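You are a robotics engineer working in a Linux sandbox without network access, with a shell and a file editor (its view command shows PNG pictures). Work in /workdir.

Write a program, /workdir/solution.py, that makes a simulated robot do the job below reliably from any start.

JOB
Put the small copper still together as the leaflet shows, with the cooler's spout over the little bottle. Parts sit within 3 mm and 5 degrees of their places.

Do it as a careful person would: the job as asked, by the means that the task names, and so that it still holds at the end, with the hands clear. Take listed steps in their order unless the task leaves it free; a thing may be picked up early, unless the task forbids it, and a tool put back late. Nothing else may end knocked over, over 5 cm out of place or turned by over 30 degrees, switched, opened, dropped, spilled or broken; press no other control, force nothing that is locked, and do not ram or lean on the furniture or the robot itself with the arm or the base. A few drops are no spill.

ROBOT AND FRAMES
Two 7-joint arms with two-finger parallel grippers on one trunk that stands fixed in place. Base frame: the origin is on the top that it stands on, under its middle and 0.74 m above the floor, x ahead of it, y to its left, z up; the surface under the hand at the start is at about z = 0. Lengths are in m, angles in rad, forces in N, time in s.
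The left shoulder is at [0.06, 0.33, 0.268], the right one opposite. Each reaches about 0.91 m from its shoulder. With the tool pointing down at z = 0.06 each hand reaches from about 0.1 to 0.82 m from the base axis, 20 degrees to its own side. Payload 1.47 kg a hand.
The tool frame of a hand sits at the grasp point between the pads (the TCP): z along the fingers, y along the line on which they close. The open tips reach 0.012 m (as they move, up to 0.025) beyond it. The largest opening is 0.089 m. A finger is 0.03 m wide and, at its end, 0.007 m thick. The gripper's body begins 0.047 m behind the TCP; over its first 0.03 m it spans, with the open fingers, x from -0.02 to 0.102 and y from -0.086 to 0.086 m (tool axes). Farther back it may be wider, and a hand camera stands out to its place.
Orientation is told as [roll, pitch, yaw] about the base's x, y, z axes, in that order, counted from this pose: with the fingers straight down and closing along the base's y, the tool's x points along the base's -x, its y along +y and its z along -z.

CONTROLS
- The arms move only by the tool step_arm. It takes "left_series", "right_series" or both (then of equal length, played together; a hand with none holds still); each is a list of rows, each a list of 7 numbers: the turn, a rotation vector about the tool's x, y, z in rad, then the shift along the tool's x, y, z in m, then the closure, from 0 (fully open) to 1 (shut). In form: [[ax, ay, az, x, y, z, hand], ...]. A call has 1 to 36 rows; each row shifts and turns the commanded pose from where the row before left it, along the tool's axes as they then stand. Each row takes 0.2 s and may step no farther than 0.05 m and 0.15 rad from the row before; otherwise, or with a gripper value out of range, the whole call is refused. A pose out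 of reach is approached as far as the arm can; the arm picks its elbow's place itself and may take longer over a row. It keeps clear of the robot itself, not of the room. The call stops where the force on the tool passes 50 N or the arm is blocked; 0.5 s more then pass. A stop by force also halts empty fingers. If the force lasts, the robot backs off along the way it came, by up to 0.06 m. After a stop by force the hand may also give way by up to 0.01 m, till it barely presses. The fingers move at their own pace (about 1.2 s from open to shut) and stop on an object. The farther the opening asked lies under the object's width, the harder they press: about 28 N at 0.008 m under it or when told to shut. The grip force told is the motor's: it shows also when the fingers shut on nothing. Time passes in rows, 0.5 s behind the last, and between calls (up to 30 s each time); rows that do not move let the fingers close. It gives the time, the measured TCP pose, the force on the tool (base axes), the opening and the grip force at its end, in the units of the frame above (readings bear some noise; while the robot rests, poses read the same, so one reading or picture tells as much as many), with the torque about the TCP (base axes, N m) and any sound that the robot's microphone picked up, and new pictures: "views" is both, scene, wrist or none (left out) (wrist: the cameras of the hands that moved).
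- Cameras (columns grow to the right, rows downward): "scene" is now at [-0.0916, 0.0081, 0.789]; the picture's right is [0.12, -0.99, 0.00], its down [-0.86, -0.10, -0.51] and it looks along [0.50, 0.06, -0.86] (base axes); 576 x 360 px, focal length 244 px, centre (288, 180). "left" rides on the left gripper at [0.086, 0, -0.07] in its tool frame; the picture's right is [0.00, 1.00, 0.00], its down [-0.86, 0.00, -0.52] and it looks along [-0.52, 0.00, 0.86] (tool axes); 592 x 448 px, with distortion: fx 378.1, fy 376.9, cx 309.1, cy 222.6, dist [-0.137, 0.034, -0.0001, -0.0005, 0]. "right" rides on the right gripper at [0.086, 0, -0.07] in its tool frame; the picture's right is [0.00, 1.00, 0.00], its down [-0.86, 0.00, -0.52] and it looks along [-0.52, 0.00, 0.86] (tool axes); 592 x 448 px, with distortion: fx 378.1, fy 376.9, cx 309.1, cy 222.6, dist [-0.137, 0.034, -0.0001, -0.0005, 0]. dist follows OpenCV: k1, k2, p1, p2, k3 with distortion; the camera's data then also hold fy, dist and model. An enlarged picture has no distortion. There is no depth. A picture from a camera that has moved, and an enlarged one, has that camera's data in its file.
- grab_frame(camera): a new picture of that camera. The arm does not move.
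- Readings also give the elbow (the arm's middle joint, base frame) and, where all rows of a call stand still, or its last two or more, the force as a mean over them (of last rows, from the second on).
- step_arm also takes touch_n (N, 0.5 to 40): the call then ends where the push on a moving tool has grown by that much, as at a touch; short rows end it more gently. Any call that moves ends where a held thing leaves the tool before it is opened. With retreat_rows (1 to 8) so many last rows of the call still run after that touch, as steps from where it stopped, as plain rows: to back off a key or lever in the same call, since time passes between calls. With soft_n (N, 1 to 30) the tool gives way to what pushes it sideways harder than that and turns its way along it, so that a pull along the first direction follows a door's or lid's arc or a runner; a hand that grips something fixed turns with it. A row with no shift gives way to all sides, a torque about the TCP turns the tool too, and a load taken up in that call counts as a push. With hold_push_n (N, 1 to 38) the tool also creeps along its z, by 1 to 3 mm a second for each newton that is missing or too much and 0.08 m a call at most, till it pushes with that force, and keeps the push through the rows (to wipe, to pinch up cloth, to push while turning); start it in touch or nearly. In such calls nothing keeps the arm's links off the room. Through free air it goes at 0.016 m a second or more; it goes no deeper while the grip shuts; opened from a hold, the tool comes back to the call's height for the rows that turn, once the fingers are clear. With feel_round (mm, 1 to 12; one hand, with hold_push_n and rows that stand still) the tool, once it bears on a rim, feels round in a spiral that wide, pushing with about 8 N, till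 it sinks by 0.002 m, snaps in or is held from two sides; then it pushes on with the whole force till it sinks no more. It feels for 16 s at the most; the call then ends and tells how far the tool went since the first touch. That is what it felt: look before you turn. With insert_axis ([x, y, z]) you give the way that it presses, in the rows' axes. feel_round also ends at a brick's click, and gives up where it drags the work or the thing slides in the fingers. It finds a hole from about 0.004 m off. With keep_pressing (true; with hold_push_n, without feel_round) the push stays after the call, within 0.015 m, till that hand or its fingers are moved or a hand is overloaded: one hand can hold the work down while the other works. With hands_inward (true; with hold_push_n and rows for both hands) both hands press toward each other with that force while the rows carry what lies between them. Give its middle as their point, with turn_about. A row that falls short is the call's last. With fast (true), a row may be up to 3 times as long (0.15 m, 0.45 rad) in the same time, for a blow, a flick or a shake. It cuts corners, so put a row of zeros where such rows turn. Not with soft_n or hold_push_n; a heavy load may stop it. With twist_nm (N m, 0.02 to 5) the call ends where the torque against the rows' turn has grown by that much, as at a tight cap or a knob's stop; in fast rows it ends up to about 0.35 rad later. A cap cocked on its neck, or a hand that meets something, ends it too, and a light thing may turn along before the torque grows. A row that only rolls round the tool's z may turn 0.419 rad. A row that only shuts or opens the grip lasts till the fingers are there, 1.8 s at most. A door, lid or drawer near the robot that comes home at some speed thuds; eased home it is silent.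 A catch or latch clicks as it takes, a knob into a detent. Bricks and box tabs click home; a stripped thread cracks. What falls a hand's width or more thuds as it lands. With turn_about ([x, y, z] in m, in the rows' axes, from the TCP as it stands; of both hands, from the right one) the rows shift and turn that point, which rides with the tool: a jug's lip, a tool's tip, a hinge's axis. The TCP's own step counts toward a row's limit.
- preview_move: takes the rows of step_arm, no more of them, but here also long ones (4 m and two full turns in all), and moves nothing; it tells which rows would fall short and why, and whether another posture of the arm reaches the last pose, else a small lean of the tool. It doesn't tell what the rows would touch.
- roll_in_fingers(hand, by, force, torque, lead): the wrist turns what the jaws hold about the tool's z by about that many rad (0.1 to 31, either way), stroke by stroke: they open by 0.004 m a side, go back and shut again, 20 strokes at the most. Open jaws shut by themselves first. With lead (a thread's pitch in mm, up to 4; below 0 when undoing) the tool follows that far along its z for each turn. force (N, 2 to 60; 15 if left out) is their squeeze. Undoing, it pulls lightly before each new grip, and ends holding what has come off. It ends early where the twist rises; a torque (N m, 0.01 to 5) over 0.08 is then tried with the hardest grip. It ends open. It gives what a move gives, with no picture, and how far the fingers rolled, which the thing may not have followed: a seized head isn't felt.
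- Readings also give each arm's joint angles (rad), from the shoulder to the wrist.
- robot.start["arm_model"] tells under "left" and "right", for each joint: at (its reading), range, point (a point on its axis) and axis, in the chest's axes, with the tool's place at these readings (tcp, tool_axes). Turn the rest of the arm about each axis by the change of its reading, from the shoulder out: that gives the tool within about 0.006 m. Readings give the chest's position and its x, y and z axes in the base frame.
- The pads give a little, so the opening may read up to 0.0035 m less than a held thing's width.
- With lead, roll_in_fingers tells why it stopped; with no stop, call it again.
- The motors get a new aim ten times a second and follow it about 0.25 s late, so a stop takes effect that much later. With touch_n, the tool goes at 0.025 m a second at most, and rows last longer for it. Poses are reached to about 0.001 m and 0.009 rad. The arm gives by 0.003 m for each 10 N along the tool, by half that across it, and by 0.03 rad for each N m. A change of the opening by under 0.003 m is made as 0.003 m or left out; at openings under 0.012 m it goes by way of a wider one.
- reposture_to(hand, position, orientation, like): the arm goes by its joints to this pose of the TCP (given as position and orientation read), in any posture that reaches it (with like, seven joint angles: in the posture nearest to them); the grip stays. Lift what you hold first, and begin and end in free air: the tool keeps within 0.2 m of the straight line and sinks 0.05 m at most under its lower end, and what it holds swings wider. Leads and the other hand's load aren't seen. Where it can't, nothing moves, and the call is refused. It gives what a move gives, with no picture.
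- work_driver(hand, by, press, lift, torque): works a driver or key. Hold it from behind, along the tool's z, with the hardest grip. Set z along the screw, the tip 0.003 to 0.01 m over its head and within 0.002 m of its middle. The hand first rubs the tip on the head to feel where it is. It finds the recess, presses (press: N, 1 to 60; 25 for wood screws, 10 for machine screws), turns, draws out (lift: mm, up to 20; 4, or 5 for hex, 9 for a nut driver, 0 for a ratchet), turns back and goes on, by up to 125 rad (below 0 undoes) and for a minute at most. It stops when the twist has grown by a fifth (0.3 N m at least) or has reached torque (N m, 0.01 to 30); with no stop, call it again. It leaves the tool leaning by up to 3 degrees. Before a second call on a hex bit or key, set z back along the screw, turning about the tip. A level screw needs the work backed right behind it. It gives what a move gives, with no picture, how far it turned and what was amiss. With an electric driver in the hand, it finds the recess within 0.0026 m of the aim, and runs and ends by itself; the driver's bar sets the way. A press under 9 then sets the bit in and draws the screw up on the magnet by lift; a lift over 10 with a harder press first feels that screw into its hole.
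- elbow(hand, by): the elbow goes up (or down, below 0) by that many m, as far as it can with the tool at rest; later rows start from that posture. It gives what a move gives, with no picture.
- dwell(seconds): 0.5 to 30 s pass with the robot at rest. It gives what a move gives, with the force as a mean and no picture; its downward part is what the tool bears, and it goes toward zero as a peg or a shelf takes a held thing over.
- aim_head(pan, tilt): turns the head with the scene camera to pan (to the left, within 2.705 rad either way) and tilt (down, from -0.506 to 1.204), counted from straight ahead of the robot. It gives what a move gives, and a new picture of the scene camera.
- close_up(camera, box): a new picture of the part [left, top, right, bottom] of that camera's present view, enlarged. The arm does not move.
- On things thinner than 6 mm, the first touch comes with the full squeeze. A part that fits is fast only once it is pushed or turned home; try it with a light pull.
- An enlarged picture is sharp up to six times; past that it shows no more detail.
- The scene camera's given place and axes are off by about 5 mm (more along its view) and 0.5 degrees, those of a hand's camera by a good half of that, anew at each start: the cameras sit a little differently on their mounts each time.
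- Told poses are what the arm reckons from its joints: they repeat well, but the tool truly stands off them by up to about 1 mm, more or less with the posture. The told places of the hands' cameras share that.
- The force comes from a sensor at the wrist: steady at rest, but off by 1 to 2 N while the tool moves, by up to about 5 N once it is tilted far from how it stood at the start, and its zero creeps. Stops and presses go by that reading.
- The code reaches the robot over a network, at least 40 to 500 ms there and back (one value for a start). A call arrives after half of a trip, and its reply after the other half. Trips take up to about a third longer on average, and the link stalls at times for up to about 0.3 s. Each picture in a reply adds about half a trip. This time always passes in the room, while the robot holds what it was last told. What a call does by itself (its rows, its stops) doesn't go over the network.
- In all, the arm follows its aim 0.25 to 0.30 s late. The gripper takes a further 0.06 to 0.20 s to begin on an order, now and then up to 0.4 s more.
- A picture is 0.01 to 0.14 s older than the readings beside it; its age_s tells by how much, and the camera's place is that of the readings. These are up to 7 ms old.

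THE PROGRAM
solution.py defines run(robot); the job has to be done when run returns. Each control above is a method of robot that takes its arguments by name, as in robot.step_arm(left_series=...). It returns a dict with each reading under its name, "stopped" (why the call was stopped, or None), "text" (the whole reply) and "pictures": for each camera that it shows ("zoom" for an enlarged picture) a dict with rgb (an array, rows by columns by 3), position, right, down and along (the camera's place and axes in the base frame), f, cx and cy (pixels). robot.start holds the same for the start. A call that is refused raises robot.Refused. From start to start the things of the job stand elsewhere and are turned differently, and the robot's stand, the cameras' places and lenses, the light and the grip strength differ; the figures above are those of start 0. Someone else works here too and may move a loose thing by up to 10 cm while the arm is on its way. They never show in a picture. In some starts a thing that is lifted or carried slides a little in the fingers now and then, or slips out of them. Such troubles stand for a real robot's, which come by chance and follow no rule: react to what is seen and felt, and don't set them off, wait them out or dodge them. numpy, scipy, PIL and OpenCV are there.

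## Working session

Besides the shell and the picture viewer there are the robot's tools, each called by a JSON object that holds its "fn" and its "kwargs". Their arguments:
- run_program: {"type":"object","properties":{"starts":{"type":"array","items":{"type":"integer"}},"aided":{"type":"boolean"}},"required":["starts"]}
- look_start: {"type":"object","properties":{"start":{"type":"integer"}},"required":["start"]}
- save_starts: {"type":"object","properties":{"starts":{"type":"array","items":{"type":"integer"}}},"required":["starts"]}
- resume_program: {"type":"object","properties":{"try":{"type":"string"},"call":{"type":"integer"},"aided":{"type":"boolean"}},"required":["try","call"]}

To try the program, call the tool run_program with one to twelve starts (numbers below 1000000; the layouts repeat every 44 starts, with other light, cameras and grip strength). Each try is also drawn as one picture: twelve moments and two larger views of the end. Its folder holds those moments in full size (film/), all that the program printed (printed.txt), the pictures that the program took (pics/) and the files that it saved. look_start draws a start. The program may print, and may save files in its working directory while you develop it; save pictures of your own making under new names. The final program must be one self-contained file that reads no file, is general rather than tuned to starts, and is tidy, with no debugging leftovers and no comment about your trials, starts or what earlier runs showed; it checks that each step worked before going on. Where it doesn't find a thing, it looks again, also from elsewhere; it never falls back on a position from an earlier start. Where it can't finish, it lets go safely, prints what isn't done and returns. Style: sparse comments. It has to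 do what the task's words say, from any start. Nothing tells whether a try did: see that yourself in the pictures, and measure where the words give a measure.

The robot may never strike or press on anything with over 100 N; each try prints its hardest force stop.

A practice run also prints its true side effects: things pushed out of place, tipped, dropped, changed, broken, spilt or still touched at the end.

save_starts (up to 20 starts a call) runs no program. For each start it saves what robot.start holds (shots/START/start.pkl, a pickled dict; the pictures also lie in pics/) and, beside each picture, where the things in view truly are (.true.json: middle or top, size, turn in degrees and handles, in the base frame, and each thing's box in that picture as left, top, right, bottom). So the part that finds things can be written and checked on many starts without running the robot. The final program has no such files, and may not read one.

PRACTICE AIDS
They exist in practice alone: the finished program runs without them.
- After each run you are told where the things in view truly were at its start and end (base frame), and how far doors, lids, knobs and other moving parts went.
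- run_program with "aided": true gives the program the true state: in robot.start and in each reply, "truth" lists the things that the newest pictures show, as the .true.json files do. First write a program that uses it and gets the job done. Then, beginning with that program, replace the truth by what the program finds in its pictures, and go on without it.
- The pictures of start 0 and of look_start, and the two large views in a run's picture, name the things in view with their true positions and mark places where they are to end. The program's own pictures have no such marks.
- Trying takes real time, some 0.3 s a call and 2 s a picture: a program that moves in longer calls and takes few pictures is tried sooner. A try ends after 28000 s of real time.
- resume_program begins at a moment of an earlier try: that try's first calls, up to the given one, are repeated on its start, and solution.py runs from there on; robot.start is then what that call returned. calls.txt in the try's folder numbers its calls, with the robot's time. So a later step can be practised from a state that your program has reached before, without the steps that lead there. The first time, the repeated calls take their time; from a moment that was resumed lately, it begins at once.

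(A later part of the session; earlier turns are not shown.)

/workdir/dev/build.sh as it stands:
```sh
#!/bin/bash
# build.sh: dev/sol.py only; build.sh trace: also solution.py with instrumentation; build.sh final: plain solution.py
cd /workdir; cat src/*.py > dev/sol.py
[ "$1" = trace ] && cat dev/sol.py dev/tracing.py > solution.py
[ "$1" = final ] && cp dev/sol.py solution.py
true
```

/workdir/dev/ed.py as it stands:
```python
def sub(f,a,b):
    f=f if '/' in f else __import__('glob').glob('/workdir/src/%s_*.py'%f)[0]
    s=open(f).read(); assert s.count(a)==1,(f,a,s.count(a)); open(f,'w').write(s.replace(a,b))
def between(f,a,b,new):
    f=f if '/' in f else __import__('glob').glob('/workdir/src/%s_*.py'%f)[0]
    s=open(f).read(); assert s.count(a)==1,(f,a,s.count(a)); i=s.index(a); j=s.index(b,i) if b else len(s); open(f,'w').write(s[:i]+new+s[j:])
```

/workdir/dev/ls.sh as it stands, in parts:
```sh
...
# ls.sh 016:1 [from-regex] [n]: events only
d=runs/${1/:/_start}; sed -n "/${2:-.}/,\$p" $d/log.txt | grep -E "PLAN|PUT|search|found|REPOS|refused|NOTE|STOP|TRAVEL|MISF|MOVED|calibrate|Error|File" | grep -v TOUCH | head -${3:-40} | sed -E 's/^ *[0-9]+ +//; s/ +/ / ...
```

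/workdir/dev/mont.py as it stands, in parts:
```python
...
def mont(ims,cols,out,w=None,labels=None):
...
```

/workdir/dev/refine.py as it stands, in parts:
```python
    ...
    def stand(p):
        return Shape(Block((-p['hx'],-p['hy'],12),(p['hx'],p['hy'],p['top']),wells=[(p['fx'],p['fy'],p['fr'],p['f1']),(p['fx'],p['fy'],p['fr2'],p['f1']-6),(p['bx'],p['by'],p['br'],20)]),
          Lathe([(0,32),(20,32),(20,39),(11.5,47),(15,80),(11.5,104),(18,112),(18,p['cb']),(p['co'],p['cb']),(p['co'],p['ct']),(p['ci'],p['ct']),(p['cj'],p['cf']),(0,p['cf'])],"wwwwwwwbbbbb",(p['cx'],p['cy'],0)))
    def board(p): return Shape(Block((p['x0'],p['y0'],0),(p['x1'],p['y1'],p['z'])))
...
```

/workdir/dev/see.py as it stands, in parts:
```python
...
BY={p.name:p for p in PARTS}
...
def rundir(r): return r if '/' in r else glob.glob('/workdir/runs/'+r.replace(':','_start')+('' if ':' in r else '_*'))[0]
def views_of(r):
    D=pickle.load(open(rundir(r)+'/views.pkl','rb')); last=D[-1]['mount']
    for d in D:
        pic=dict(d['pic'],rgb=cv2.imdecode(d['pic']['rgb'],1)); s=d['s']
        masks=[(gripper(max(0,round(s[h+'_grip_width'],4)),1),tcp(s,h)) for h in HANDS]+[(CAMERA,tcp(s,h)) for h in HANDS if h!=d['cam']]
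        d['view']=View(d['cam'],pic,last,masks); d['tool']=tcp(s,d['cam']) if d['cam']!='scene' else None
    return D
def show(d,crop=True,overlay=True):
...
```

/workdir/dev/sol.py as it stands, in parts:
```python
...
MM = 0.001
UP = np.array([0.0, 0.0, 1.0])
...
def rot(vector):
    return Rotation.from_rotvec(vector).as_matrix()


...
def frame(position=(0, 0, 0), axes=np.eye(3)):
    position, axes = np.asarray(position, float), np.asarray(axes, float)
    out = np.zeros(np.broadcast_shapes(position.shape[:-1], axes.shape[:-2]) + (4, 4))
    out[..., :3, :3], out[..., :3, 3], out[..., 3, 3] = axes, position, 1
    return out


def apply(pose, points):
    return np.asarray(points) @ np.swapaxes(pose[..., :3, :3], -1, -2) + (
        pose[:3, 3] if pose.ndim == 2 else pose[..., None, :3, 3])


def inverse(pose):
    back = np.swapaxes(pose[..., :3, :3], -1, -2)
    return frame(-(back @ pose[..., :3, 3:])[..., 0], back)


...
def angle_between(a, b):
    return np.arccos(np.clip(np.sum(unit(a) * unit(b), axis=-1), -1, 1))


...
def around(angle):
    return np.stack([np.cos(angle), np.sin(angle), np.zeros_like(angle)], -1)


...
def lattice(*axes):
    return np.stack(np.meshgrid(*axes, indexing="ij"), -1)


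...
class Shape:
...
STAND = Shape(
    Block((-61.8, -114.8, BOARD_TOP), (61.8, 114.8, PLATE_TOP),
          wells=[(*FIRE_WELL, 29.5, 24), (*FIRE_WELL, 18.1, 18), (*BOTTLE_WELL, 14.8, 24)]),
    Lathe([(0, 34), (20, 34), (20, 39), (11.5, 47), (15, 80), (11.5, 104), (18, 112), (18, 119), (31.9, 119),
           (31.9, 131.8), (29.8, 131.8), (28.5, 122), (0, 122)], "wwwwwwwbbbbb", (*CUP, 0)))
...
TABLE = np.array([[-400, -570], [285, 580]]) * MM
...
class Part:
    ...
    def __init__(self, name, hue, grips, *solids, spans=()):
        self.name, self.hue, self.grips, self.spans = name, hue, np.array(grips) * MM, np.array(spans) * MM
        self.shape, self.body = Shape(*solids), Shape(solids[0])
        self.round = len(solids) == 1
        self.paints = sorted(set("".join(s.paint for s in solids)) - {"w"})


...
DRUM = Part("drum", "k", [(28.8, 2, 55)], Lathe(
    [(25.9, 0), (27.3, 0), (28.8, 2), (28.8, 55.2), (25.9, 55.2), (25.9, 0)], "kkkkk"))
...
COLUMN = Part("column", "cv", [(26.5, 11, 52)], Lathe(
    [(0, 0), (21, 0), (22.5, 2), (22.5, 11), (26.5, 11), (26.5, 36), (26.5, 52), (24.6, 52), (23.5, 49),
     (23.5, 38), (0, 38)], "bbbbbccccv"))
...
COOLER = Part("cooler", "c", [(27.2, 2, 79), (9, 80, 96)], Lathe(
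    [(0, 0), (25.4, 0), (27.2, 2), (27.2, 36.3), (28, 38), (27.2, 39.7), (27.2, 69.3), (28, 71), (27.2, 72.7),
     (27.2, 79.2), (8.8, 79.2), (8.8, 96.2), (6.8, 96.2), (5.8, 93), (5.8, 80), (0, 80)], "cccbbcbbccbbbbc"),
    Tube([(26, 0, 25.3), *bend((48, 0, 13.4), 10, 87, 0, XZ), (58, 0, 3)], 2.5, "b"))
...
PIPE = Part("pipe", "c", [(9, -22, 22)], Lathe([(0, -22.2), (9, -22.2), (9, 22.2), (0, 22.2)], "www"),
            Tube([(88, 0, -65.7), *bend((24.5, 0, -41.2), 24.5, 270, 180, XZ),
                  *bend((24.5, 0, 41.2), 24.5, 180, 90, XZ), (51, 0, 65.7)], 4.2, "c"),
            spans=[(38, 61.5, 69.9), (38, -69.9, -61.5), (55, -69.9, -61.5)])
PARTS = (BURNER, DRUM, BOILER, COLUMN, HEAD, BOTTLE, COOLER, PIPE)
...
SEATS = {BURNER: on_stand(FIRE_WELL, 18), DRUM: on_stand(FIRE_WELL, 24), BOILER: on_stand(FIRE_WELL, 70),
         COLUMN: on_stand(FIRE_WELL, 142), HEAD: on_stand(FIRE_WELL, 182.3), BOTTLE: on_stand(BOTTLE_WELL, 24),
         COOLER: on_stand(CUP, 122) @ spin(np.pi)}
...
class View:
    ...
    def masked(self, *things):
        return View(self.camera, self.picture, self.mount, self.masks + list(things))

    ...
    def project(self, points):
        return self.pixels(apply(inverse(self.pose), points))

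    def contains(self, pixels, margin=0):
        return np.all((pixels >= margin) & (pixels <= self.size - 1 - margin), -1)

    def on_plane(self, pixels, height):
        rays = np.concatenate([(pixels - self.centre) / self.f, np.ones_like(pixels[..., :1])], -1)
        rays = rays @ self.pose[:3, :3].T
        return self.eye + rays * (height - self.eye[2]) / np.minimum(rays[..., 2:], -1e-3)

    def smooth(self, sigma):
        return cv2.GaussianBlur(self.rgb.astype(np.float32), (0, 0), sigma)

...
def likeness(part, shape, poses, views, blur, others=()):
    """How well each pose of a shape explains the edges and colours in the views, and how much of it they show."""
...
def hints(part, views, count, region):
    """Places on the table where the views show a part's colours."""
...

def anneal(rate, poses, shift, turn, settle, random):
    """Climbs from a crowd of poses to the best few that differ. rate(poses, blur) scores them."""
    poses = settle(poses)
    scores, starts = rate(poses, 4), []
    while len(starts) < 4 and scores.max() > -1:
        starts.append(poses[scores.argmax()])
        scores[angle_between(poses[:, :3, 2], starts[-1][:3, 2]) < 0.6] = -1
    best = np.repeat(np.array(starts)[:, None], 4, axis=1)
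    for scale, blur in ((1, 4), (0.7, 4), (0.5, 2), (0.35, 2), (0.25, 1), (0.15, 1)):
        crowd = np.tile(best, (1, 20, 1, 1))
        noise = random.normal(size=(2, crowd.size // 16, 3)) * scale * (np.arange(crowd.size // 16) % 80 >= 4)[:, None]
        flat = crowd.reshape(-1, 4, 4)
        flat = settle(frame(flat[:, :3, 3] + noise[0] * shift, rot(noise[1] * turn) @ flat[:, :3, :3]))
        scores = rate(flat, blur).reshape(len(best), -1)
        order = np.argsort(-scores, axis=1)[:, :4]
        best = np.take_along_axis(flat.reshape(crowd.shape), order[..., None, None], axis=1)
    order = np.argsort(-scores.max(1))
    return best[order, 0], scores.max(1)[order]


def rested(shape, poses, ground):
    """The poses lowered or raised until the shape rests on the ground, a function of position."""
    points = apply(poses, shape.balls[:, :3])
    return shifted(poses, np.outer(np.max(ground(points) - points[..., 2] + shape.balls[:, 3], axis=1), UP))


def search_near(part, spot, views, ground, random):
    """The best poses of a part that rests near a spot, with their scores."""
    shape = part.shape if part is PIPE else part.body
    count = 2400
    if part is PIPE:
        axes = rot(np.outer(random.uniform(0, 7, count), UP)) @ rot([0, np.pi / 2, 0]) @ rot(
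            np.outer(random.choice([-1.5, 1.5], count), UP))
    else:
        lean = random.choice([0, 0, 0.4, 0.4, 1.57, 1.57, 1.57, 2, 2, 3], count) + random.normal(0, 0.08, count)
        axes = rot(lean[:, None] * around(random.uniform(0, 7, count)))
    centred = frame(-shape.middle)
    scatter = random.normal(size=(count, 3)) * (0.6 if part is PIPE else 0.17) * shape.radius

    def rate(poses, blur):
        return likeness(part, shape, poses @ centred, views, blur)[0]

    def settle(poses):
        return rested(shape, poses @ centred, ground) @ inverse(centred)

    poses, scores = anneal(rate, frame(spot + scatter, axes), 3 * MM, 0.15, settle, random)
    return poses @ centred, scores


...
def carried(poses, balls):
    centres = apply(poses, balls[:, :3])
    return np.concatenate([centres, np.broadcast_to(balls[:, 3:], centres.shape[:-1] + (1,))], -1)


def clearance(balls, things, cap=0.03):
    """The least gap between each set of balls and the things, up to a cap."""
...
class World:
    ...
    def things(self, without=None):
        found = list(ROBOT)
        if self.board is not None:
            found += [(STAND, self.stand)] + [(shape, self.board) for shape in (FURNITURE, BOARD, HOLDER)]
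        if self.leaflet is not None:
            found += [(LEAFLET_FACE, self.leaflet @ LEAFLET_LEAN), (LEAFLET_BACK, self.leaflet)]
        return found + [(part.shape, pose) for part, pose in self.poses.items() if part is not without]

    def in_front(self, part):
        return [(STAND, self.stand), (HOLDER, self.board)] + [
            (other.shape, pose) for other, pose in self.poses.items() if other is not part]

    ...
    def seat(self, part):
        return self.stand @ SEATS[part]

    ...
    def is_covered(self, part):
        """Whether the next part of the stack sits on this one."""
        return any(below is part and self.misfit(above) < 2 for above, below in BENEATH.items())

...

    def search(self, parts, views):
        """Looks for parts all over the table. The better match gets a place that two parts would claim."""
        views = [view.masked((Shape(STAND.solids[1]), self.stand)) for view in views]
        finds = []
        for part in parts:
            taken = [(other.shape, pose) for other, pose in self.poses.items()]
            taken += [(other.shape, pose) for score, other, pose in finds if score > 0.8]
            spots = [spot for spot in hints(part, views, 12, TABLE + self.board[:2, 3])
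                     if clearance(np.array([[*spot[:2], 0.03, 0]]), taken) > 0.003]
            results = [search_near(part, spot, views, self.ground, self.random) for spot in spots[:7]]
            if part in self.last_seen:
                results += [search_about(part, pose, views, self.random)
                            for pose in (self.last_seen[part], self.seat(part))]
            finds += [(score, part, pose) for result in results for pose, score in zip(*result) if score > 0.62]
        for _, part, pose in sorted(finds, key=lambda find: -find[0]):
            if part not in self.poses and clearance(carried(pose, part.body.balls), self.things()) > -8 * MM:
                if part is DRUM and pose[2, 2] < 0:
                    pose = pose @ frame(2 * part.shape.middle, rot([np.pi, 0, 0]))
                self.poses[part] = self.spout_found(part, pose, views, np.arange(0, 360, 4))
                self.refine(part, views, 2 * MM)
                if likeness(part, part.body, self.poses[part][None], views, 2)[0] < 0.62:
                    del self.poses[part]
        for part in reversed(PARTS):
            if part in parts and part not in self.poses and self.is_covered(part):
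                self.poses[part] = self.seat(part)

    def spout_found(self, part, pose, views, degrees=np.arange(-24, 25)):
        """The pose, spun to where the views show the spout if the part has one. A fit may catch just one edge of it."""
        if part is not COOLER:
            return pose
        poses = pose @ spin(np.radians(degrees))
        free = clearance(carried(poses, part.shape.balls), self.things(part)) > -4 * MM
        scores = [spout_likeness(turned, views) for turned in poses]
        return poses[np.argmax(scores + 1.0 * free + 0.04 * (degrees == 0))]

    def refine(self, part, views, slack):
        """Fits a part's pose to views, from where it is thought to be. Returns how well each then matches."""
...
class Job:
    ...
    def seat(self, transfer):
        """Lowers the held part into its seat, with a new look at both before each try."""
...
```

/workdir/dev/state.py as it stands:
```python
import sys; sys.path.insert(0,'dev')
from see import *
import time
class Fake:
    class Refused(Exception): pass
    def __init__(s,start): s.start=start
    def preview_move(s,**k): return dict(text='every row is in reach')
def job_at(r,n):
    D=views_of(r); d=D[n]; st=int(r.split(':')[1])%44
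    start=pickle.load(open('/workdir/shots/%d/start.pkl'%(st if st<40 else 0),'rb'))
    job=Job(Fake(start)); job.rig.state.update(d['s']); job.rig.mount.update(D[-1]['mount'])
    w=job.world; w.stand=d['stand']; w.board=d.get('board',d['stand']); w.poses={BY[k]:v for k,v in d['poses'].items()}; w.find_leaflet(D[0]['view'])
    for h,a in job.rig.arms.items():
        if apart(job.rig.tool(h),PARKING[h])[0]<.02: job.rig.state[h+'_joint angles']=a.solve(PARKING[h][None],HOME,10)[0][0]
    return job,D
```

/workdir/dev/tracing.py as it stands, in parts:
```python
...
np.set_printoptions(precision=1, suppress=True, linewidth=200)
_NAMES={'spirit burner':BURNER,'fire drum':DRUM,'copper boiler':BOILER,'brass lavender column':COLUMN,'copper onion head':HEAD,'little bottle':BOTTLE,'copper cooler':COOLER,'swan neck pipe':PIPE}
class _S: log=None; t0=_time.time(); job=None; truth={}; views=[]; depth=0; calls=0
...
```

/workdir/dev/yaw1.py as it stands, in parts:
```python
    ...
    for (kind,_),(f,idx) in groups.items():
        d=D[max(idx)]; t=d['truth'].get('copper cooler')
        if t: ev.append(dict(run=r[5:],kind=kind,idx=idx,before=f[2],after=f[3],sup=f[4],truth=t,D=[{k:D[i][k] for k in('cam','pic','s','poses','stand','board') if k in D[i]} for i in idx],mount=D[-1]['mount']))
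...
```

View /tmp/a.png

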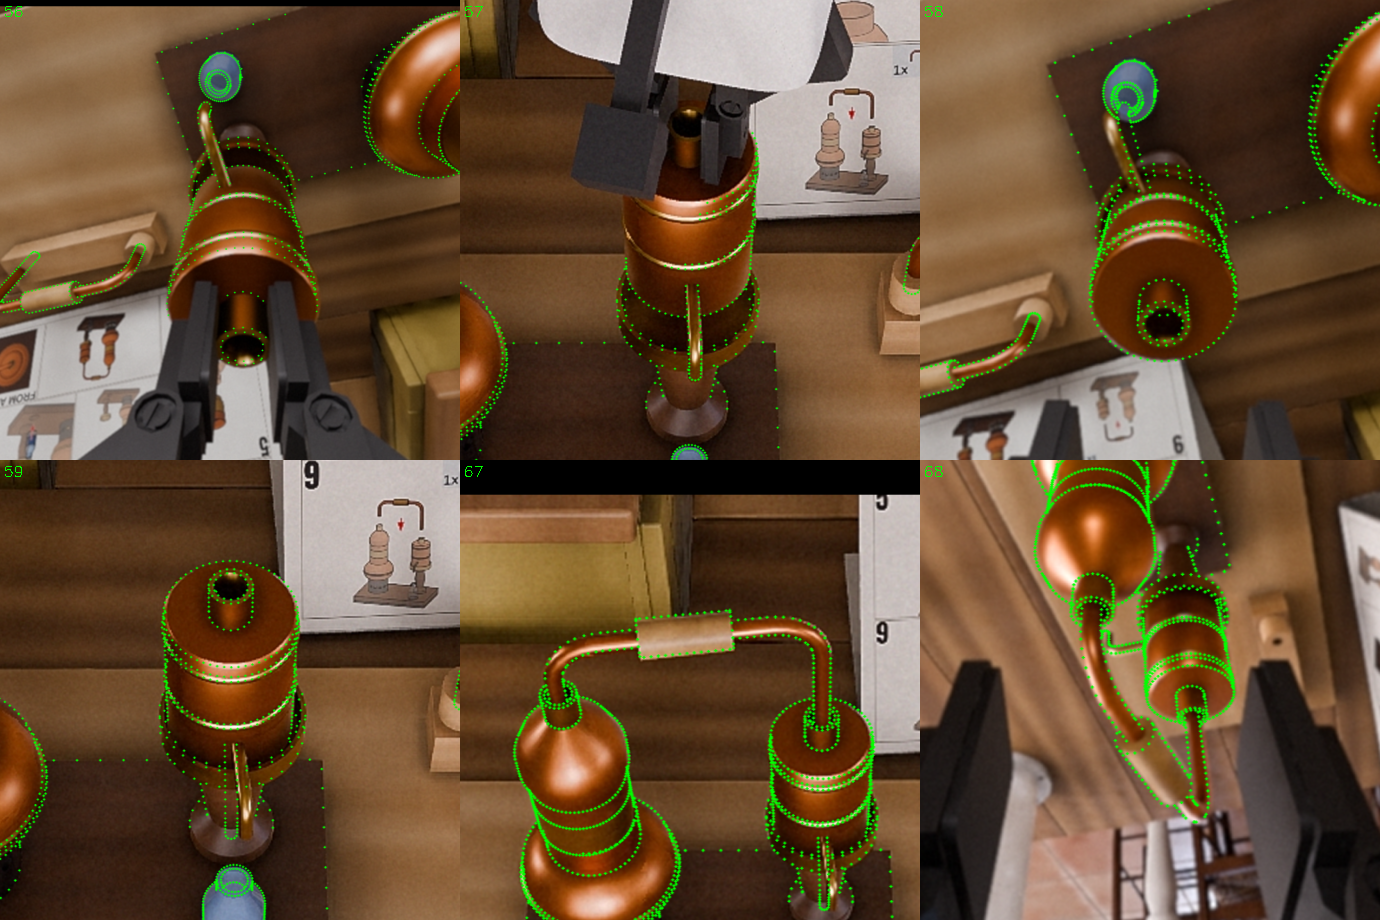

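```bash
cd /workdir && cat > dev/see2.py <<'EOF'
# see2.py RUN:START fit_view n n ... : the pose refined in fit_view, drawn into other views
import sys; sys.path.insert(0,'dev')
from see import *
D=views_of(sys.argv[1]); f=D[int(sys.argv[2])]['fits'][0]; ims=[]; ns=[]
for n in map(int,sys.argv[3:]):
    d=D[n]; d['fits']=[('x',f[1],f[2],f[2],0)]
    if d['view'].contains(d['view'].project(f[2][:3,3])): ims.append(show(d)); ns.append(n)
mont(ims[:6],3,'/tmp/a.png',380,ns); print(ns)
EOF
python3 dev/see2.py 021:13 92 92 83 84 85 86 87 88 89 90 91
```

```text
[92, 83, 85, 86, 87, 88, 89, 90, 91]
```

View /tmp/a.png

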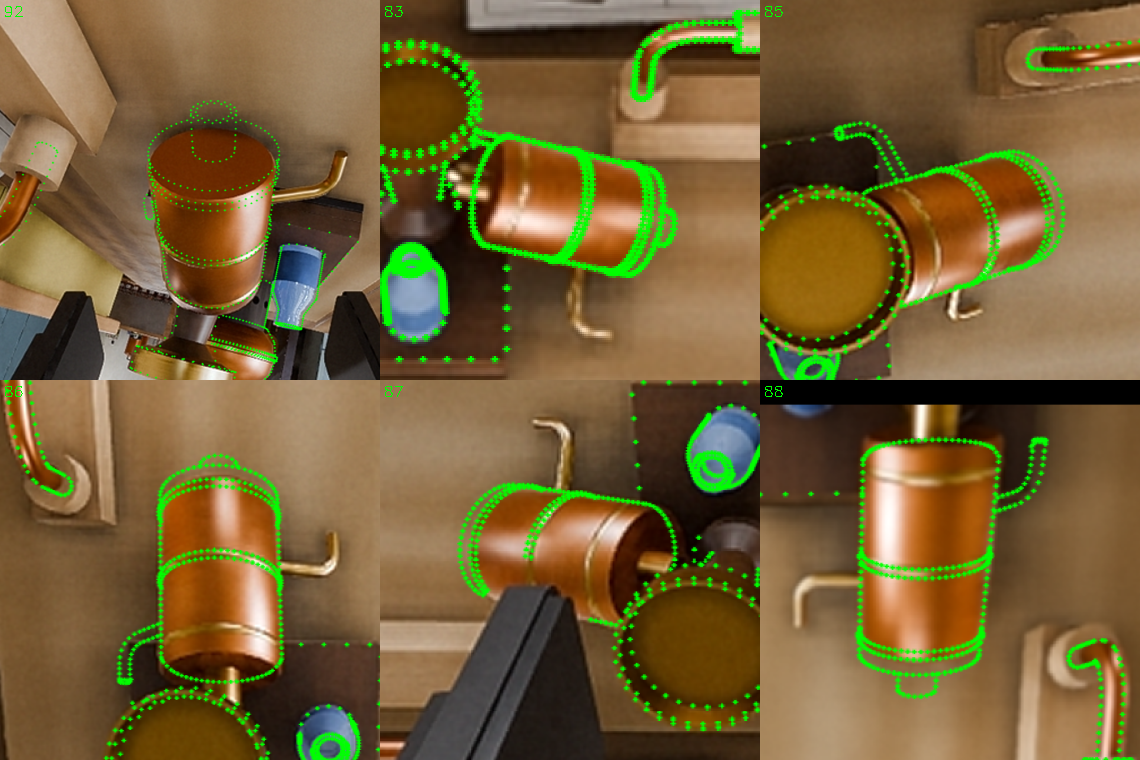

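```bash
cd /workdir && python3 - <<'EOF'
import sys; sys.path.insert(0,'dev')
from ed import *
sub('b',"""        self.round = len(solids) == 1
""","""        self.round = len(solids) == 1
        self.figure = self.shape if len(solids) > 1 and solids[1].bounds[1, 2] > 0.05 else self.body
""") if 0 else None
between('d',"def search_near(",None,'''def figure(part):
    """What the search goes by. The cooler's spout is looked for afterward."""
    return part.body if part is COOLER else part.shape


def end_for_end(part, pose):
    middle = part.body.middle - 8 * MM * UP * (part is COOLER)
    return pose @ frame(middle, rot([np.pi, 0, 0])) @ frame(-middle)


def search_near(part, spot, views, ground, random):
    """The best poses of a part that rests near a spot, with their scores."""
    shape, count = figure(part), 2800
    if part is PIPE:
        axes = rot(np.outer(random.uniform(0, 7, count), UP)) @ rot([0, np.pi / 2, 0]) @ rot(
            np.outer(random.choice([-1.5, 1.5], count) + random.normal(0, 0.15, count), UP))
    else:
        lean = random.choice([0, 0, 0.4, 0.4, 0.8, 1.2, 1.57, 1.57, 1.57, 2, 2, 3], count)
        axes = rot(random.normal(lean, 0.08)[:, None] * around(random.uniform(0, 7, count)))
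    centred = frame(-shape.middle)
    scatter = random.normal(size=(count, 3)) * (0.6 if part is PIPE else 0.17) * shape.radius

    def rate(poses, blur):
        return likeness(part, shape, poses @ centred, views, blur)[0]

    def settle(poses):
        return rested(shape, poses @ centred, ground) @ inverse(centred)

    poses, scores = anneal(rate, frame(spot + scatter, axes), 3 * MM, 0.15, settle, random)
    return list(zip(scores, poses @ centred))


def search_about(part, pose, views, random):
    """The best poses of a part near a given one, on whatever it may rest, with their scores."""
    shape = figure(part)
    centred = frame(-shape.middle)
    noise = random.normal(size=(2, 1500, 3)) * random.uniform(0, 1, (1500, 1))
    crowd = frame(apply(pose, shape.middle) + 0.012 * noise[0], rot(0.3 * noise[1]) @ pose[:3, :3])
    poses, scores = anneal(lambda poses, blur: likeness(part, shape, poses @ centred, views, blur)[0],
                           crowd, 3 * MM, 0.1, lambda poses: poses, random)
    return list(zip(scores, poses @ centred))
''')
between('g',"            results = [search_near(","        for _, part, pose in sorted(finds",'''            found = [find for spot in spots[:7] for find in search_near(part, spot, views, self.ground, self.random)]
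            guesses = [self.last_seen[part], self.seat(part)] if part in self.last_seen else []
            for score, pose in sorted(found, key=lambda find: -find[0])[:2]:
                if 0.45 < score and (score < 0.62 or pose[2, 2] < 0.98):
                    guesses += [pose, end_for_end(part, pose)]
            found += [find for guess in guesses for find in search_about(part, guess, views, self.random)]
            finds += [(score, part, pose) for score, pose in found if score > 0.62]
''')
sub('g',"pose = pose @ frame(2 * part.shape.middle, rot([np.pi, 0, 0]))","pose = end_for_end(part, pose)")
EOF
cp dev/sol.py /tmp/sol_old.py; bash dev/build.sh
cat > dev/srch.py <<'EOF'
# replays searches of runs: srch.py pattern [drop|odd]
import sys,re; sys.path.insert(0,'dev')
from state import *
NM={'burner':'spirit burner','drum':'fire drum','boiler':'copper boiler','column':'brass lavender column','head':'copper onion head','bottle':'little bottle','cooler':'copper cooler','pipe':'swan neck pipe'}
for d in sorted(sum([glob.glob('runs/'+p) for p in sys.argv[1].split(',')],[])):
    r=d[5:].replace('_start',':'); L=open(d+'/log.txt').read()
    ev=[(eval(a),eval(b)) for a,b in re.findall(r"search (\[.*?\]) views (\[.*?\])",L)]
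    D=None
    for i,(names,idx) in enumerate(ev):
        if D is None: job,D=job_at(r,idx[-1])
        w=job.world; e=D[idx[-1]]; T=e['truth']
        odd=[n for n in names if NM[n] in T and T[NM[n]].get('tilt',0)>5]
        if not odd and 'all' not in sys.argv: continue
        w.stand,w.board=e['stand'],e.get('board',e['stand']); w.poses={BY[k]:v for k,v in e['poses'].items()}; w.last_seen={}
        if i==0 and 'all' not in sys.argv:
            w.poses={BY[k]:v for k,v in D[idx[-1]+1]['poses'].items() if k not in odd}; names=odd
        elif i: w.last_seen={BY[n]:[x['poses'][n] for x in D[:idx[0]] if n in x['poses']][-1] for n in names if any(n in x['poses'] for x in D[:idx[0]])}
        t=time.time(); V=[D[n]['view'] for n in idx]; w.search([BY[n] for n in names],V)
        for n in names:
            p=BY[n]; tr=T[NM[n]]
            if p not in w.poses: print(r,i,n,'NOT',tr.get('tilt')); continue
            x=w.poses[p]; err=(apply(x,p.shape.middle-[0.0021*(p is PIPE),0,0])-tr['centre'])*1e3; tilt=np.degrees(angle_between(x[:3,:3]@SEATS[p][2,:3],UP))
            bad=np.abs(err).max()>3 or abs(tilt-tr.get('tilt',0))>5
            if bad or '-v' in sys.argv: print(r,i,n,'BAD' if bad else 'ok',err,'tilt %.0f/%s'%(tilt,tr.get('tilt')),'%.2f %.0fs'%(likeness(p,p.shape,x[None],V,2)[0][0],time.time()-t),flush=True)
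            else: print('.',end='',flush=True)
EOF
export OMP_NUM_THREADS=1 OPENBLAS_NUM_THREADS=1; (timeout 560 python3 dev/srch.py '016_*,017_*,020_*' -v > /tmp/m1.txt 2>&1 &); timeout 560 python3 dev/srch.py '021_*,018_*' -v; sleep 15; cat /tmp/m1.txt
```

```text
018:1 0 bottle ok [ 0.1 -0.6 -0.4] tilt 92/90 1.15 9s
018:1 0 head ok [-0.2  0.1 -0.1] tilt 116/115 0.97 9s
018:1 1 bottle ok [-0.2 -0.3 -0.4] tilt 100/97 0.97 5s
018:1 2 pipe ok [-0.3 -1.   0.8] tilt 96/98 0.96 27s
018:1 3 pipe ok [-0.4 -0.9  0.8] tilt 96/98 0.98 9s
018:1 4 pipe ok [-0.3 -0.9  0.4] tilt 96/98 0.97 9s
018:1 5 pipe ok [-0.3 -0.7  0.6] tilt 97/98 0.95 8s
018:10 0 bottle ok [-0.7 -0.2 -0.7] tilt 94/90 1.17 4s
018:10 1 pipe ok [0.2 0.6 1. ] tilt 13/13 0.94 9s
018:10 2 pipe ok [-0.3  0.9  1.7] tilt 86/87 1.06 7s
018:11 0 bottle ok [ 0.2 -0.3  0.2] tilt 91/90 0.96 8s
018:11 0 drum ok [-0.6  0.2  0.5] tilt 25/25 1.29 8s
018:15 0 drum ok [-1.3  1.2  1.1] tilt 13/14 1.19 18s
018:15 0 boiler ok [-0.3  0.4  1.2] tilt 21/21 1.01 19s
018:15 0 head ok [-0.4  0.5 -0.1] tilt 115/114 1.08 19s
018:16 0 drum ok [-0.  -0.4  0.8] tilt 19/19 1.23 12s
018:16 0 head ok [ 0.4 -0.3 -0.5] tilt 115/114 1.09 12s
018:18 0 head ok [-0.8 -0.  -0.8] tilt 116/114 1.13 7s
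018:19 0 drum ok [-0.3  1.5 -0.9] tilt 24/25 1.22 16s
018:19 0 head ok [-0.4 -0.2 -0.7] tilt 91/90 0.99 16s
018:19 0 burner ok [-0.4  0.3  0.6] tilt 29/29 1.00 16s
018:2 0 drum ok [ 0.7 -0.4  1.4] tilt 18/18 1.23 12s
018:2 0 boiler ok [ 0.5 -0.6  1.7] tilt 24/24 1.02 12s
018:2 0 head ok [-0.1 -0.5 -0.4] tilt 115/114 1.07 12s
021:13 0 drum ok [-1.3  1.3  1.2] tilt 20/20 1.18 7s
021:13 4 cooler BAD [ 30.  -17.7 -10.2] tilt 115/65 0.62 7s
021:13 5 cooler ok [-0.6  1.3 -0.8] tilt 92/90 0.82 8s
021:14 0 drum ok [0.4 0.1 0.3] tilt 16/16 0.98 8s
021:14 0 boiler ok [-0.   0.1  1.4] tilt 25/25 1.00 8s
021:20 0 drum ok [0.7 1.1 0. ] tilt 17/18 1.11 9s
021:20 0 boiler ok [1.4 0.3 2.2] tilt 26/26 0.94 9s
021:22 0 head ok [-0.7 -0.7 -0.4] tilt 115/114 1.08 5s
021:22 2 bottle BAD [  4.3  -2.7 -18.2] tilt 164/19 1.03 4s
021:23 2 bottle ok [ 0.  -0.4  0.6] tilt 91/90 0.97 4s
021:23 3 bottle ok [ 0.2 -0.3  0.6] tilt 91/90 0.97 4s
021:23 4 bottle ok [ 0.1 -0.4  0.5] tilt 91/90 0.97 4s
021:23 5 bottle ok [ 0.  -0.3  0.7] tilt 91/90 0.96 3s
021:9 0 drum ok [ 0.5 -0.7  0.7] tilt 16/16 1.09 6s
021:9 0 boiler ok [ 0.6 -0.6  1.3] tilt 22/21 0.99 7s
016:0 0 bottle ok [-0.4 -1.2  0.9] tilt 90/90 0.98 16s
016:0 0 drum ok [ 0.1 -1.2  1.6] tilt 19/20 1.24 17s
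016:0 0 boiler ok [ 0.1 -0.3  1.5] tilt 28/29 0.93 17s
016:0 0 burner ok [-0.2 -2.4  1.7] tilt 91/90 0.94 17s
016:1 0 bottle ok [ 0.1 -0.4 -0.2] tilt 92/90 1.16 10s
016:1 0 head ok [-0.2  0.2  0.4] tilt 116/115 0.97 10s
016:1 1 burner BAD [ -0.8   6.4 -15.1] tilt 157/12 1.18 7s
016:1 3 head ok [-0.2  0.  -0. ] tilt 116/115 0.94 8s
016:1 4 head ok [-0.2  0.3 -0.1] tilt 116/115 0.94 7s
016:2 0 drum ok [ 0.5 -0.   1. ] tilt 18/18 1.25 14s
016:2 0 boiler ok [ 0.4 -0.6  1.8] tilt 24/24 1.02 14s
016:2 0 head ok [-0.2 -0.5 -0.5] tilt 115/114 1.08 14s
016:2 1 head ok [-0.3 -0.5 -0.9] tilt 115/114 1.07 7s
016:2 2 head ok [-0.3 -0.4 -0.8] tilt 115/114 1.06 8s
016:25 0 column NOT 89
016:25 2 column NOT 90
016:25 3 column NOT 90
016:25 4 column NOT 90
016:25 5 column NOT 90
016:25 6 column NOT 90
016:25 7 column NOT 90
016:25 8 column NOT 90
016:25 9 column NOT 90
016:25 10 column NOT 90
016:34 0 bottle ok [-0.1  0.3  0.1] tilt 92/90 1.01 9s
016:34 0 cooler ok [-0.3  1.2 -0.5] tilt 88/90 0.93 9s
016:38 0 bottle ok [-1.1 -0.9 -0.5] tilt 92/90 1.26 17s
016:38 0 drum ok [-1.1  1.  -0.2] tilt 15/15 1.16 17s
016:38 0 cooler ok [-0.4  1.1 -0.8] tilt 91/90 0.96 17s
016:38 0 burner ok [-0.2 -0.1  1.4] tilt 30/29 1.09 17s
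016:38 1 bottle ok [-0.6 -1.  -0.1] tilt 92/90 1.13 5s
016:38 2 bottle ok [-0.8 -1.2 -0. ] tilt 110/109 1.20 4s
016:38 3 bottle ok [ 0.1 -0.9  0.1] tilt 110/108 1.19 4s
016:38 4 bottle ok [-0.1  0.4 -0.3] tilt 90/90 1.07 4s
017:1 0 bottle ok [ 0.1 -0.5 -0.4] tilt 92/90 1.16 8s
017:1 0 head ok [-0.2  0.2  0.3] tilt 116/115 0.97 8s
017:1 1 head NOT 115
017:1 2 head NOT 115
017:1 3 head NOT 115
017:1 4 head NOT 115
017:1 5 head NOT 115
017:1 6 head NOT 115
017:1 7 head NOT 115
017:1 8 head NOT 115
017:1 9 head NOT 115
017:1 10 head NOT 115
017:1 11 head NOT 115
017:1 12 head NOT 115
017:10 0 bottle ok [-0.4  0.8  0.5] tilt 92/90 1.02 3s
```

```bash
cd /workdir && cat > /tmp/s1.py <<'EOF'
import sys,re; sys.path.insert(0,'dev')
from state import *
NM={'burner':'spirit burner','column':'brass lavender column','head':'copper onion head','bottle':'little bottle','cooler':'copper cooler'}
for r,i,n in (('016:25',2,'column'),('017:1',2,'head'),('021:13',4,'cooler'),('021:22',2,'bottle'),('016:1',1,'burner')):
    L=open(rundir(r)+'/log.txt').read(); names,idx=[(eval(a),eval(b)) for a,b in re.findall(r"search (\[.*?\]) views (\[.*?\])",L)][i]
    job,D=job_at(r,idx[-1]); w=job.world; tr=D[idx[-1]]['truth'][NM[n]]; print(r,n,idx,{k:tr[k] for k in ('centre','tilt','yaw')},w.stand[:2,3]*1e3)
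    if n in('column','head'): continue
    p=BY[n]; V=[D[k]['view'].masked((Shape(STAND.solids[1]),w.stand)) for k in idx]
    F=[f for s in hints(p,V,12,TABLE+w.board[:2,3])[:7] if np.linalg.norm(s[:2]-tr['centre'][:2])<.06 for f in search_near(p,s,V,w.ground,w.random)]
    F.sort(key=lambda f:-f[0]); G=[f for s,x in F[:2] for g in (x,end_for_end(p,x)) for f in search_about(p,g,V,w.random)[:1]]
    for s,x in F[:5]+G:
        w.poses[p]=w.spout_found(p,x,V,np.arange(0,360,4)); sup=w.refine(p,V,2*MM); y=w.poses[p]
        print('  %.2f'%s,'tilt %.0f>%.0f'%(np.degrees(angle_between(x[:3,2],UP)),np.degrees(angle_between(y[:3,2],UP))),(apply(y,p.shape.middle)-tr['centre'])*1e3,'sup %.2f'%sup[sup>0].mean(),
          'like',*['%.2f'%likeness(p,sh,y[None],V,b,o)[0][0] for sh,b,o in((p.body,2,()),(p.body,1,()),(p.body,1,w.in_front(p)),(p.shape,1,w.in_front(p)))],'gap %.1f'%(clearance(carried(y,p.shape.balls),w.things(p))*1e3))
EOF
export OMP_NUM_THREADS=1; python3 /tmp/s1.py
```

```text
016:25 column [40, 41, 42, 43, 44, 45, 46, 47, 48] {'centre': [0.608, 0.374, 0.027], 'tilt': 90, 'yaw': -153.0} [355.3  63.9]
017:1 head [32, 33, 34, 35, 36, 37, 38, 39, 40, 41, 42, 43, 44, 45, 46] {'centre': [2.036, 0.636, -0.716], 'tilt': 115, 'yaw': 83.0} [355.  -35.2]
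021:13 cooler [83, 84, 85, 86, 87, 88, 89, 90, 91] {'centre': [0.353, -0.015, 0.05], 'tilt': 65, 'yaw': -134.0} [353.8 115.4]
  0.64 tilt 118>117 [ 30.  -12.3  -7.4] sup 0.31 like 0.77 0.63 0.63 0.64 gap -0.8
  0.63 tilt 63>63 [-0.1 -0.1  1.8] sup 0.44 like 0.78 0.62 0.63 0.61 gap 0.0
  0.63 tilt 62>63 [-0.1 -0.1  1.7] sup 0.44 like 0.78 0.62 0.63 0.61 gap -0.0
  0.41 tilt 170>171 [ 3.8 11.6 20.3] sup 0.23 like 0.50 0.38 0.38 0.38 gap 0.0
  0.64 tilt 118>115 [ 29.9 -17.5 -10.2] sup 0.32 like 0.80 0.64 0.64 0.60 gap -2.7
  0.63 tilt 63>63 [-0.1 -0.1  1.8] sup 0.44 like 0.78 0.62 0.63 0.62 gap 0.0
  0.63 tilt 63>66 [0.2 0.3 0.5] sup 0.45 like 0.74 0.60 0.60 0.60 gap 0.6
  0.64 tilt 118>115 [ 29.9 -17.5 -10.3] sup 0.32 like 0.79 0.64 0.64 0.60 gap -2.7
021:22 bottle [67, 68, 69, 70, 71, 72, 73, 74, 75] {'centre': [0.312, -0.053, 0.056], 'tilt': 19, 'yaw': 99.0} [354.6  14.6]
  0.84 tilt 14>19 [-0.5 -0.9  0.3] sup 0.60 like 1.00 0.88 0.89 0.89 gap -0.4
  0.75 tilt 173>174 [-2.8  0.4 13.5] sup 0.48 like 0.70 0.63 0.63 0.63 gap 4.9
  0.63 tilt 68>66 [16.7 -2.8  5.7] sup 0.30 like 0.75 0.62 0.62 0.62 gap 3.6
  0.59 tilt 21>18 [ 6.8 -7.7 11. ] sup 0.30 like 0.64 0.55 0.55 0.55 gap 2.7
  0.93 tilt 14>19 [-0.5 -0.9  0.3] sup 0.60 like 1.00 0.88 0.89 0.89 gap -0.5
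  1.08 tilt 165>165 [  4.   -2.6 -18.6] sup 0.69 like 1.13 1.07 1.11 1.11 gap -5.6
  1.08 tilt 166>165 [  3.9  -2.6 -18.7] sup 0.69 like 1.13 1.06 1.11 1.11 gap -5.7
  0.93 tilt 19>19 [-0.5 -0.9  0.3] sup 0.60 like 1.00 0.88 0.89 0.89 gap -0.5
016:1 burner [17, 18, 19, 20, 21, 22, 23, 24, 25] {'centre': [0.36, 0.027, 0.042], 'tilt': 12, 'yaw': 154.0} [354.9 -35.1]
  0.89 tilt 125>116 [7.8 2.9 3.6] sup 0.49 like 1.01 0.90 0.90 0.90 gap 1.9
  0.88 tilt 5>10 [-2.4  1.6 17.2] sup 0.50 like 0.94 0.85 0.85 0.85 gap 10.1
  0.88 tilt 123>114 [8.2 1.3 4.2] sup 0.49 like 1.02 0.92 0.92 0.92 gap 1.6
  0.85 tilt 124>125 [ 2.4 -9.5  3.1] sup 0.45 like 1.02 0.90 0.91 0.91 gap 3.2
  1.13 tilt 150>170 [-0.1 -0.  -4.1] sup 0.63 like 1.19 1.11 1.11 1.11 gap -1.7
  0.94 tilt 114>116 [-7.9  0.8 -6.5] sup 0.43 like 1.06 0.93 0.95 0.95 gap 0.9
  0.90 tilt 5>13 [-0.6 -0.2  0.9] sup 0.63 like 1.03 0.91 0.94 0.94 gap -0.4
  1.22 tilt 169>168 [ 0.  -1.1 -1.5] sup 0.64 like 1.16 1.08 1.08 1.08 gap 1.1
```

```bash
cd /workdir && python3 - <<'EOF'
import sys,re; sys.path.insert(0,'dev')
from see import *
L=open(rundir('016:25')+'/log.txt').read(); print([(a,b) for a,b in re.findall(r"search (\[.*?\]) views (\[.*?\])",L)][2:5])
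D=views_of('016:25'); c=np.array([0.608,0.374,0.027]); ims=[];ns=[]
for n in range(40,62):
    v=D[n]['view']; u=v.project(c)
    if v.contains(u,5):
        im=np.pad(v.rgb[:,:,::-1],((80,80),(80,80),(0,0)))[int(u[1]):int(u[1])+160,int(u[0]):int(u[0])+160]; ims.append(im); ns.append(n)
mont(ims[:8],4,'/tmp/a.png',280,ns); print(ns)
EOF
```

```text
[("['column']", '[40, 41, 42, 43, 44, 45, 46, 47, 48]'), ("['column']", '[40, 41, 42, 43, 44, 45, 46, 47, 48, 49, 50, 51, 52, 53, 54]'), ("['column']", '[40, 41, 42, 43, 44, 45, 46, 47, 48, 49, 50, 51, 52, 53, 54, 55, 56, 57, 58, 59, 60]')]
[40, 41, 43, 44, 48, 49, 55, 61]
```

View /tmp/a.png

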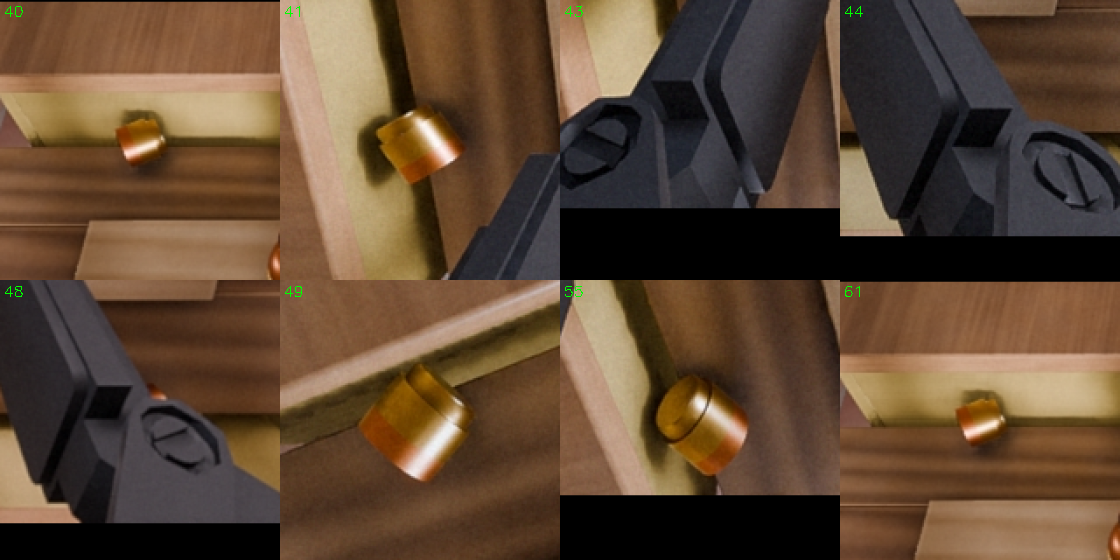

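```bash
cd /workdir && cat > /tmp/s2.py <<'EOF'
import sys,re; sys.path.insert(0,'dev')
from state import *
job,D=job_at('016:25',54); w=job.world; p=COLUMN; c=np.array([0.608,0.374,0.027])
print(w.board[:2,3]*1e3,w.poses.keys().__len__(),[x.name for x in w.poses])
for idx in (range(40,49),range(40,55)):
    V=[D[k]['view'].masked((Shape(STAND.solids[1]),w.stand)) for k in idx]
    H=hints(p,V,12,TABLE+w.board[:2,3]); print((H[:,:2]*1e3).round().tolist())
    for s,x in search_near(p,c,V,w.ground,w.random)[:2]: print('%.2f'%s,np.degrees(angle_between(x[:3,2],UP)),(apply(x,p.shape.middle)-c)*1e3,clearance(carried(x,p.body.balls),w.things())*1e3)
EOF
export OMP_NUM_THREADS=1; python3 /tmp/s2.py
```

```text
[354.6  63.2] 7 ['pipe', 'head', 'cooler', 'bottle', 'burner', 'drum', 'boiler']
[[375.0, 133.0], [330.0, -252.0], [295.0, -107.0], [570.0, -302.0], [635.0, 403.0], [445.0, -137.0], [450.0, -257.0], [580.0, -377.0], [265.0, 638.0]]
0.52 131.68414558625366 [ 3.   0.3 10. ] -3.0641778244734352
0.50 158.32444953000058 [ 8.2 -3.4  6.9] -8.591661010653118
[[330.0, -247.0], [375.0, 128.0], [295.0, -107.0], [570.0, -297.0], [635.0, 398.0], [565.0, -362.0], [450.0, -132.0], [445.0, -257.0], [445.0, 638.0]]
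0.51 95.36814993646978 [-0.1 -2.3  1.8] 0.0052349521487415895
0.50 168.43146296407843 [ 7.  -1.9  3.7] -1.9698454169507773
```

```bash
cd /workdir && python3 - <<'EOF'
import sys; sys.path.insert(0,'dev')
from ed import *
between('g',"    def search(self","    def spout_found(",'''    def candidates(self, part, views, spots):
        """The likeliest few poses of a part that differ: near some spots, its seat, or where it was last seen."""
        def ranked(found):
            return sorted([(score - 0.3 * (pose[2, 2] < -0.85), pose) for score, pose in found
                           if clearance(carried(pose, part.body.balls), self.things()) > -8 * MM], key=lambda f: -f[0])

        found = [find for spot in spots for find in search_near(part, spot, views, self.ground, self.random)]
        guesses = [self.last_seen[part], self.seat(part)] if part in self.last_seen else []
        for score, pose in ranked(found)[:2]:
            if score < 0.7 or pose[2, 2] < 0.98:
                guesses += [pose, end_for_end(part, pose)]
        found += [find for guess in guesses for find in search_about(part, guess, views, self.random)]
        found = ranked([(score, end_for_end(part, pose) if part is DRUM and pose[2, 2] < 0 else pose)
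                        for score, pose in found])
        chosen = []
        for score, pose in found:
            if score > max(0.4, found[0][0] - 0.2) and all(
                    np.linalg.norm(pose[:3, 3] - other[:3, 3]) > 8 * MM for other in chosen):
                chosen.append(pose)
        return chosen[:4]

    def search(self, parts, views, changes, bar):
        """Looks for parts where colours or changes hint at them. Of two that claim a place the better match gets it."""
        views = [view.masked((Shape(STAND.solids[1]), self.stand)) for view in views]
        finds = []
        for part in parts:
            taken = [(other.shape, pose) for other, pose in self.poses.items()]
            taken += [(other.shape, pose) for merit, other, pose in finds if merit > 1.3]
            spots = [spot for spot in (*changes, *hints(part, views, 12, TABLE + self.board[:2, 3]))
                     if clearance(np.array([[*spot[:2], 0.03, 0]]), taken) > 0.003]
            for pose in self.candidates(part, views, spots[:7]):
                self.poses[part] = self.spout_found(part, pose, views, np.arange(0, 360, 4))
                support = self.refine(part, views, 2 * MM)
                pose = self.poses.pop(part)
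                (score,), _ = likeness(part, figure(part), pose[None], views, 2)
                finds.append((score + support @ support / (support.sum() + 0.1) - 0.3 * (pose[2, 2] < -0.85), part, pose))
                if hasattr(self,'log'): self.log.append((part, pose, score, support))
        for merit, part, pose in sorted(finds, key=lambda find: -find[0]):
            if merit > bar and part not in self.poses and clearance(carried(pose, part.body.balls), self.things()) > -8 * MM:
                self.poses[part] = pose
        for part in reversed(PARTS):
            if part in parts and part not in self.poses and self.is_covered(part):
                self.poses[part] = self.seat(part)

''')
sub('d','''def anneal(''','''def changed_places(before, after, count):
    """Places on the table where two views from the same place differ the most."""
    a, b = (np.log(view.smooth(1.5) + 8) for view in (before, after))
    change = np.linalg.norm(a - b - np.median(a - b, axis=(0, 1)), axis=-1) * before.clear * after.clear
    spots = after.on_plane(lattice(*map(np.arange, after.size)), 0.03).transpose(1, 0, 2)
    heat = gaussian_filter(np.minimum(change, 0.5), 6) * np.all(np.abs(spots[..., :2] - (0.3, 0)) < (0.4, 0.7), -1)
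    peaks = np.flatnonzero((heat == maximum_filter(heat, 25)) & (heat > 0.1))
    return spots.reshape(-1, 3)[peaks[np.argsort(-heat.flat[peaks])[:count]]]


def anneal(''')
EOF
bash dev/build.sh
cat > dev/srch.py <<'EOF'
# replays searches of runs: srch.py pattern [all] [-v]; logs candidates to /tmp/cand_*.txt
import sys,re,os; sys.path.insert(0,'dev')
from state import *
NM={'burner':'spirit burner','drum':'fire drum','boiler':'copper boiler','column':'brass lavender column','head':'copper onion head','bottle':'little bottle','cooler':'copper cooler','pipe':'swan neck pipe'}
out=open('/tmp/cand_%d.txt'%os.getpid(),'w')
def judge(p,x,tr):
    err=(apply(x,p.shape.middle-[0.0021*(p is PIPE),0,0])-tr['centre'])*1e3; tilt=np.degrees(angle_between(x[:3,:3]@SEATS[p][2,:3],UP)); t=tr.get('tilt',0)
    if p is DRUM: t=min(t,180-t)
    return np.abs(err).max()>3.5 or abs(tilt-t)>6,err,tilt
for d in sorted(sum([glob.glob('runs/'+p) for p in sys.argv[1].split(',')],[])):
    r=d[5:].replace('_start',':'); L=open(d+'/log.txt').read()
    ev=[(eval(a),eval(b)) for a,b in re.findall(r"search (\[.*?\]) views (\[.*?\])",L)][:5]
    job,D=job_at(r,ev[0][1][-1]); scenes=[k for k,x in enumerate(D) if x['cam']=='scene' and abs(x['view'].f-D[0]['view'].f)<1]
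    for i,(names,idx) in enumerate(ev):
        w=job.world; e=D[idx[-1]]; T=e['truth']
        if (i==0)!=('first' in sys.argv): continue
        w.stand,w.board=e['stand'],e.get('board',e['stand']); w.poses={BY[k]:v for k,v in e['poses'].items()}; w.last_seen={}; ch=[]
        if i:
            w.last_seen={BY[n]:[x['poses'][n] for x in D[:idx[0]] if n in x['poses']][-1] for n in names if any(n in x['poses'] for x in D[:idx[0]])}
            prev=[k for k in scenes if k<idx[0] and all(n in D[k+1]['poses'] for n in names)]
            if prev: ch=changed_places(D[prev[-1]]['view'],D[idx[0]]['view'],3)
        t=time.time(); V=[D[n]['view'] for n in idx]; w.log=[]; w.search([BY[n] for n in names],V,ch,0.9)
        for p,x,s,sup in w.log:
            if NM[p.name] in T: b,err,tilt=judge(p,x,T[NM[p.name]]); print(r,i,p.name,int(b),'%.0f %.0f %.2f %.2f'%(np.linalg.norm(err),tilt,s,sup@sup/(sup.sum()+.1)),file=out,flush=True)
        for n in names:
            p=BY[n]; tr=T.get(NM[n])
            if not tr: continue
            c=len(ch) and np.linalg.norm(np.array(ch)[:,:2]-tr['centre'][:2],axis=1).min()*1e3
            if p not in w.poses: print(r,i,n,'NOT',tr['centre'],'ch %.0f'%c); continue
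            bad,err,tilt=judge(p,w.poses[p],tr)
            if bad or '-v' in sys.argv: print(r,i,n,'BAD' if bad else 'ok',err,'tilt %.0f/%s'%(tilt,tr.get('tilt')),'ch %.0f/%d %.0fs'%(c,len(ch),time.time()-t),flush=True)
            else: print('%.0f/%d'%(c,len(ch)) if i else '.',end=' ',flush=True)
print('done')
EOF
export OMP_NUM_THREADS=1 OPENBLAS_NUM_THREADS=1; rm -f /tmp/cand_*; (timeout 570 python3 dev/srch.py '016_*,017_*' > /tmp/m1.txt 2>&1 &); timeout 570 python3 dev/srch.py '021_*,018_*,020_*'; cat /tmp/m1.txt
```

```text
28/3 48/3 48/3 48/3 0/0 51/3 9/3 018:2 1 pipe BAD [  62.2 -160.   -24.8] tilt 148/0 ch 171/3 7s
171/3 21/3 020:12 2 pipe NOT [0.389, -0.133, 0.077] ch 55
52/3 24/2 13/3 16/3 14/3 7/3 34/3 1/3 2/3 144/3 32/3 179/3 30/3 5/3 5/3 5/3 0/0 9/3 60/3 done
30/3 8/2 67/3 396/3 380/3 235/3 235/3 0/0 016:25 2 column NOT [0.608, 0.374, 0.027] ch 11
11/2 11/2 42/3 325/3 17/3 199/3 654/3 142/3 Traceback (most recent call last):
  File "/workdir/dev/srch.py", line 13, in <module>
    job,D=job_at(r,ev[0][1][-1]); scenes=[k for k,x in enumerate(D) if x['cam']=='scene' and abs(x['view'].f-D[0]['view'].f)<1]
                   ~~^^^
IndexError: list index out of range
```

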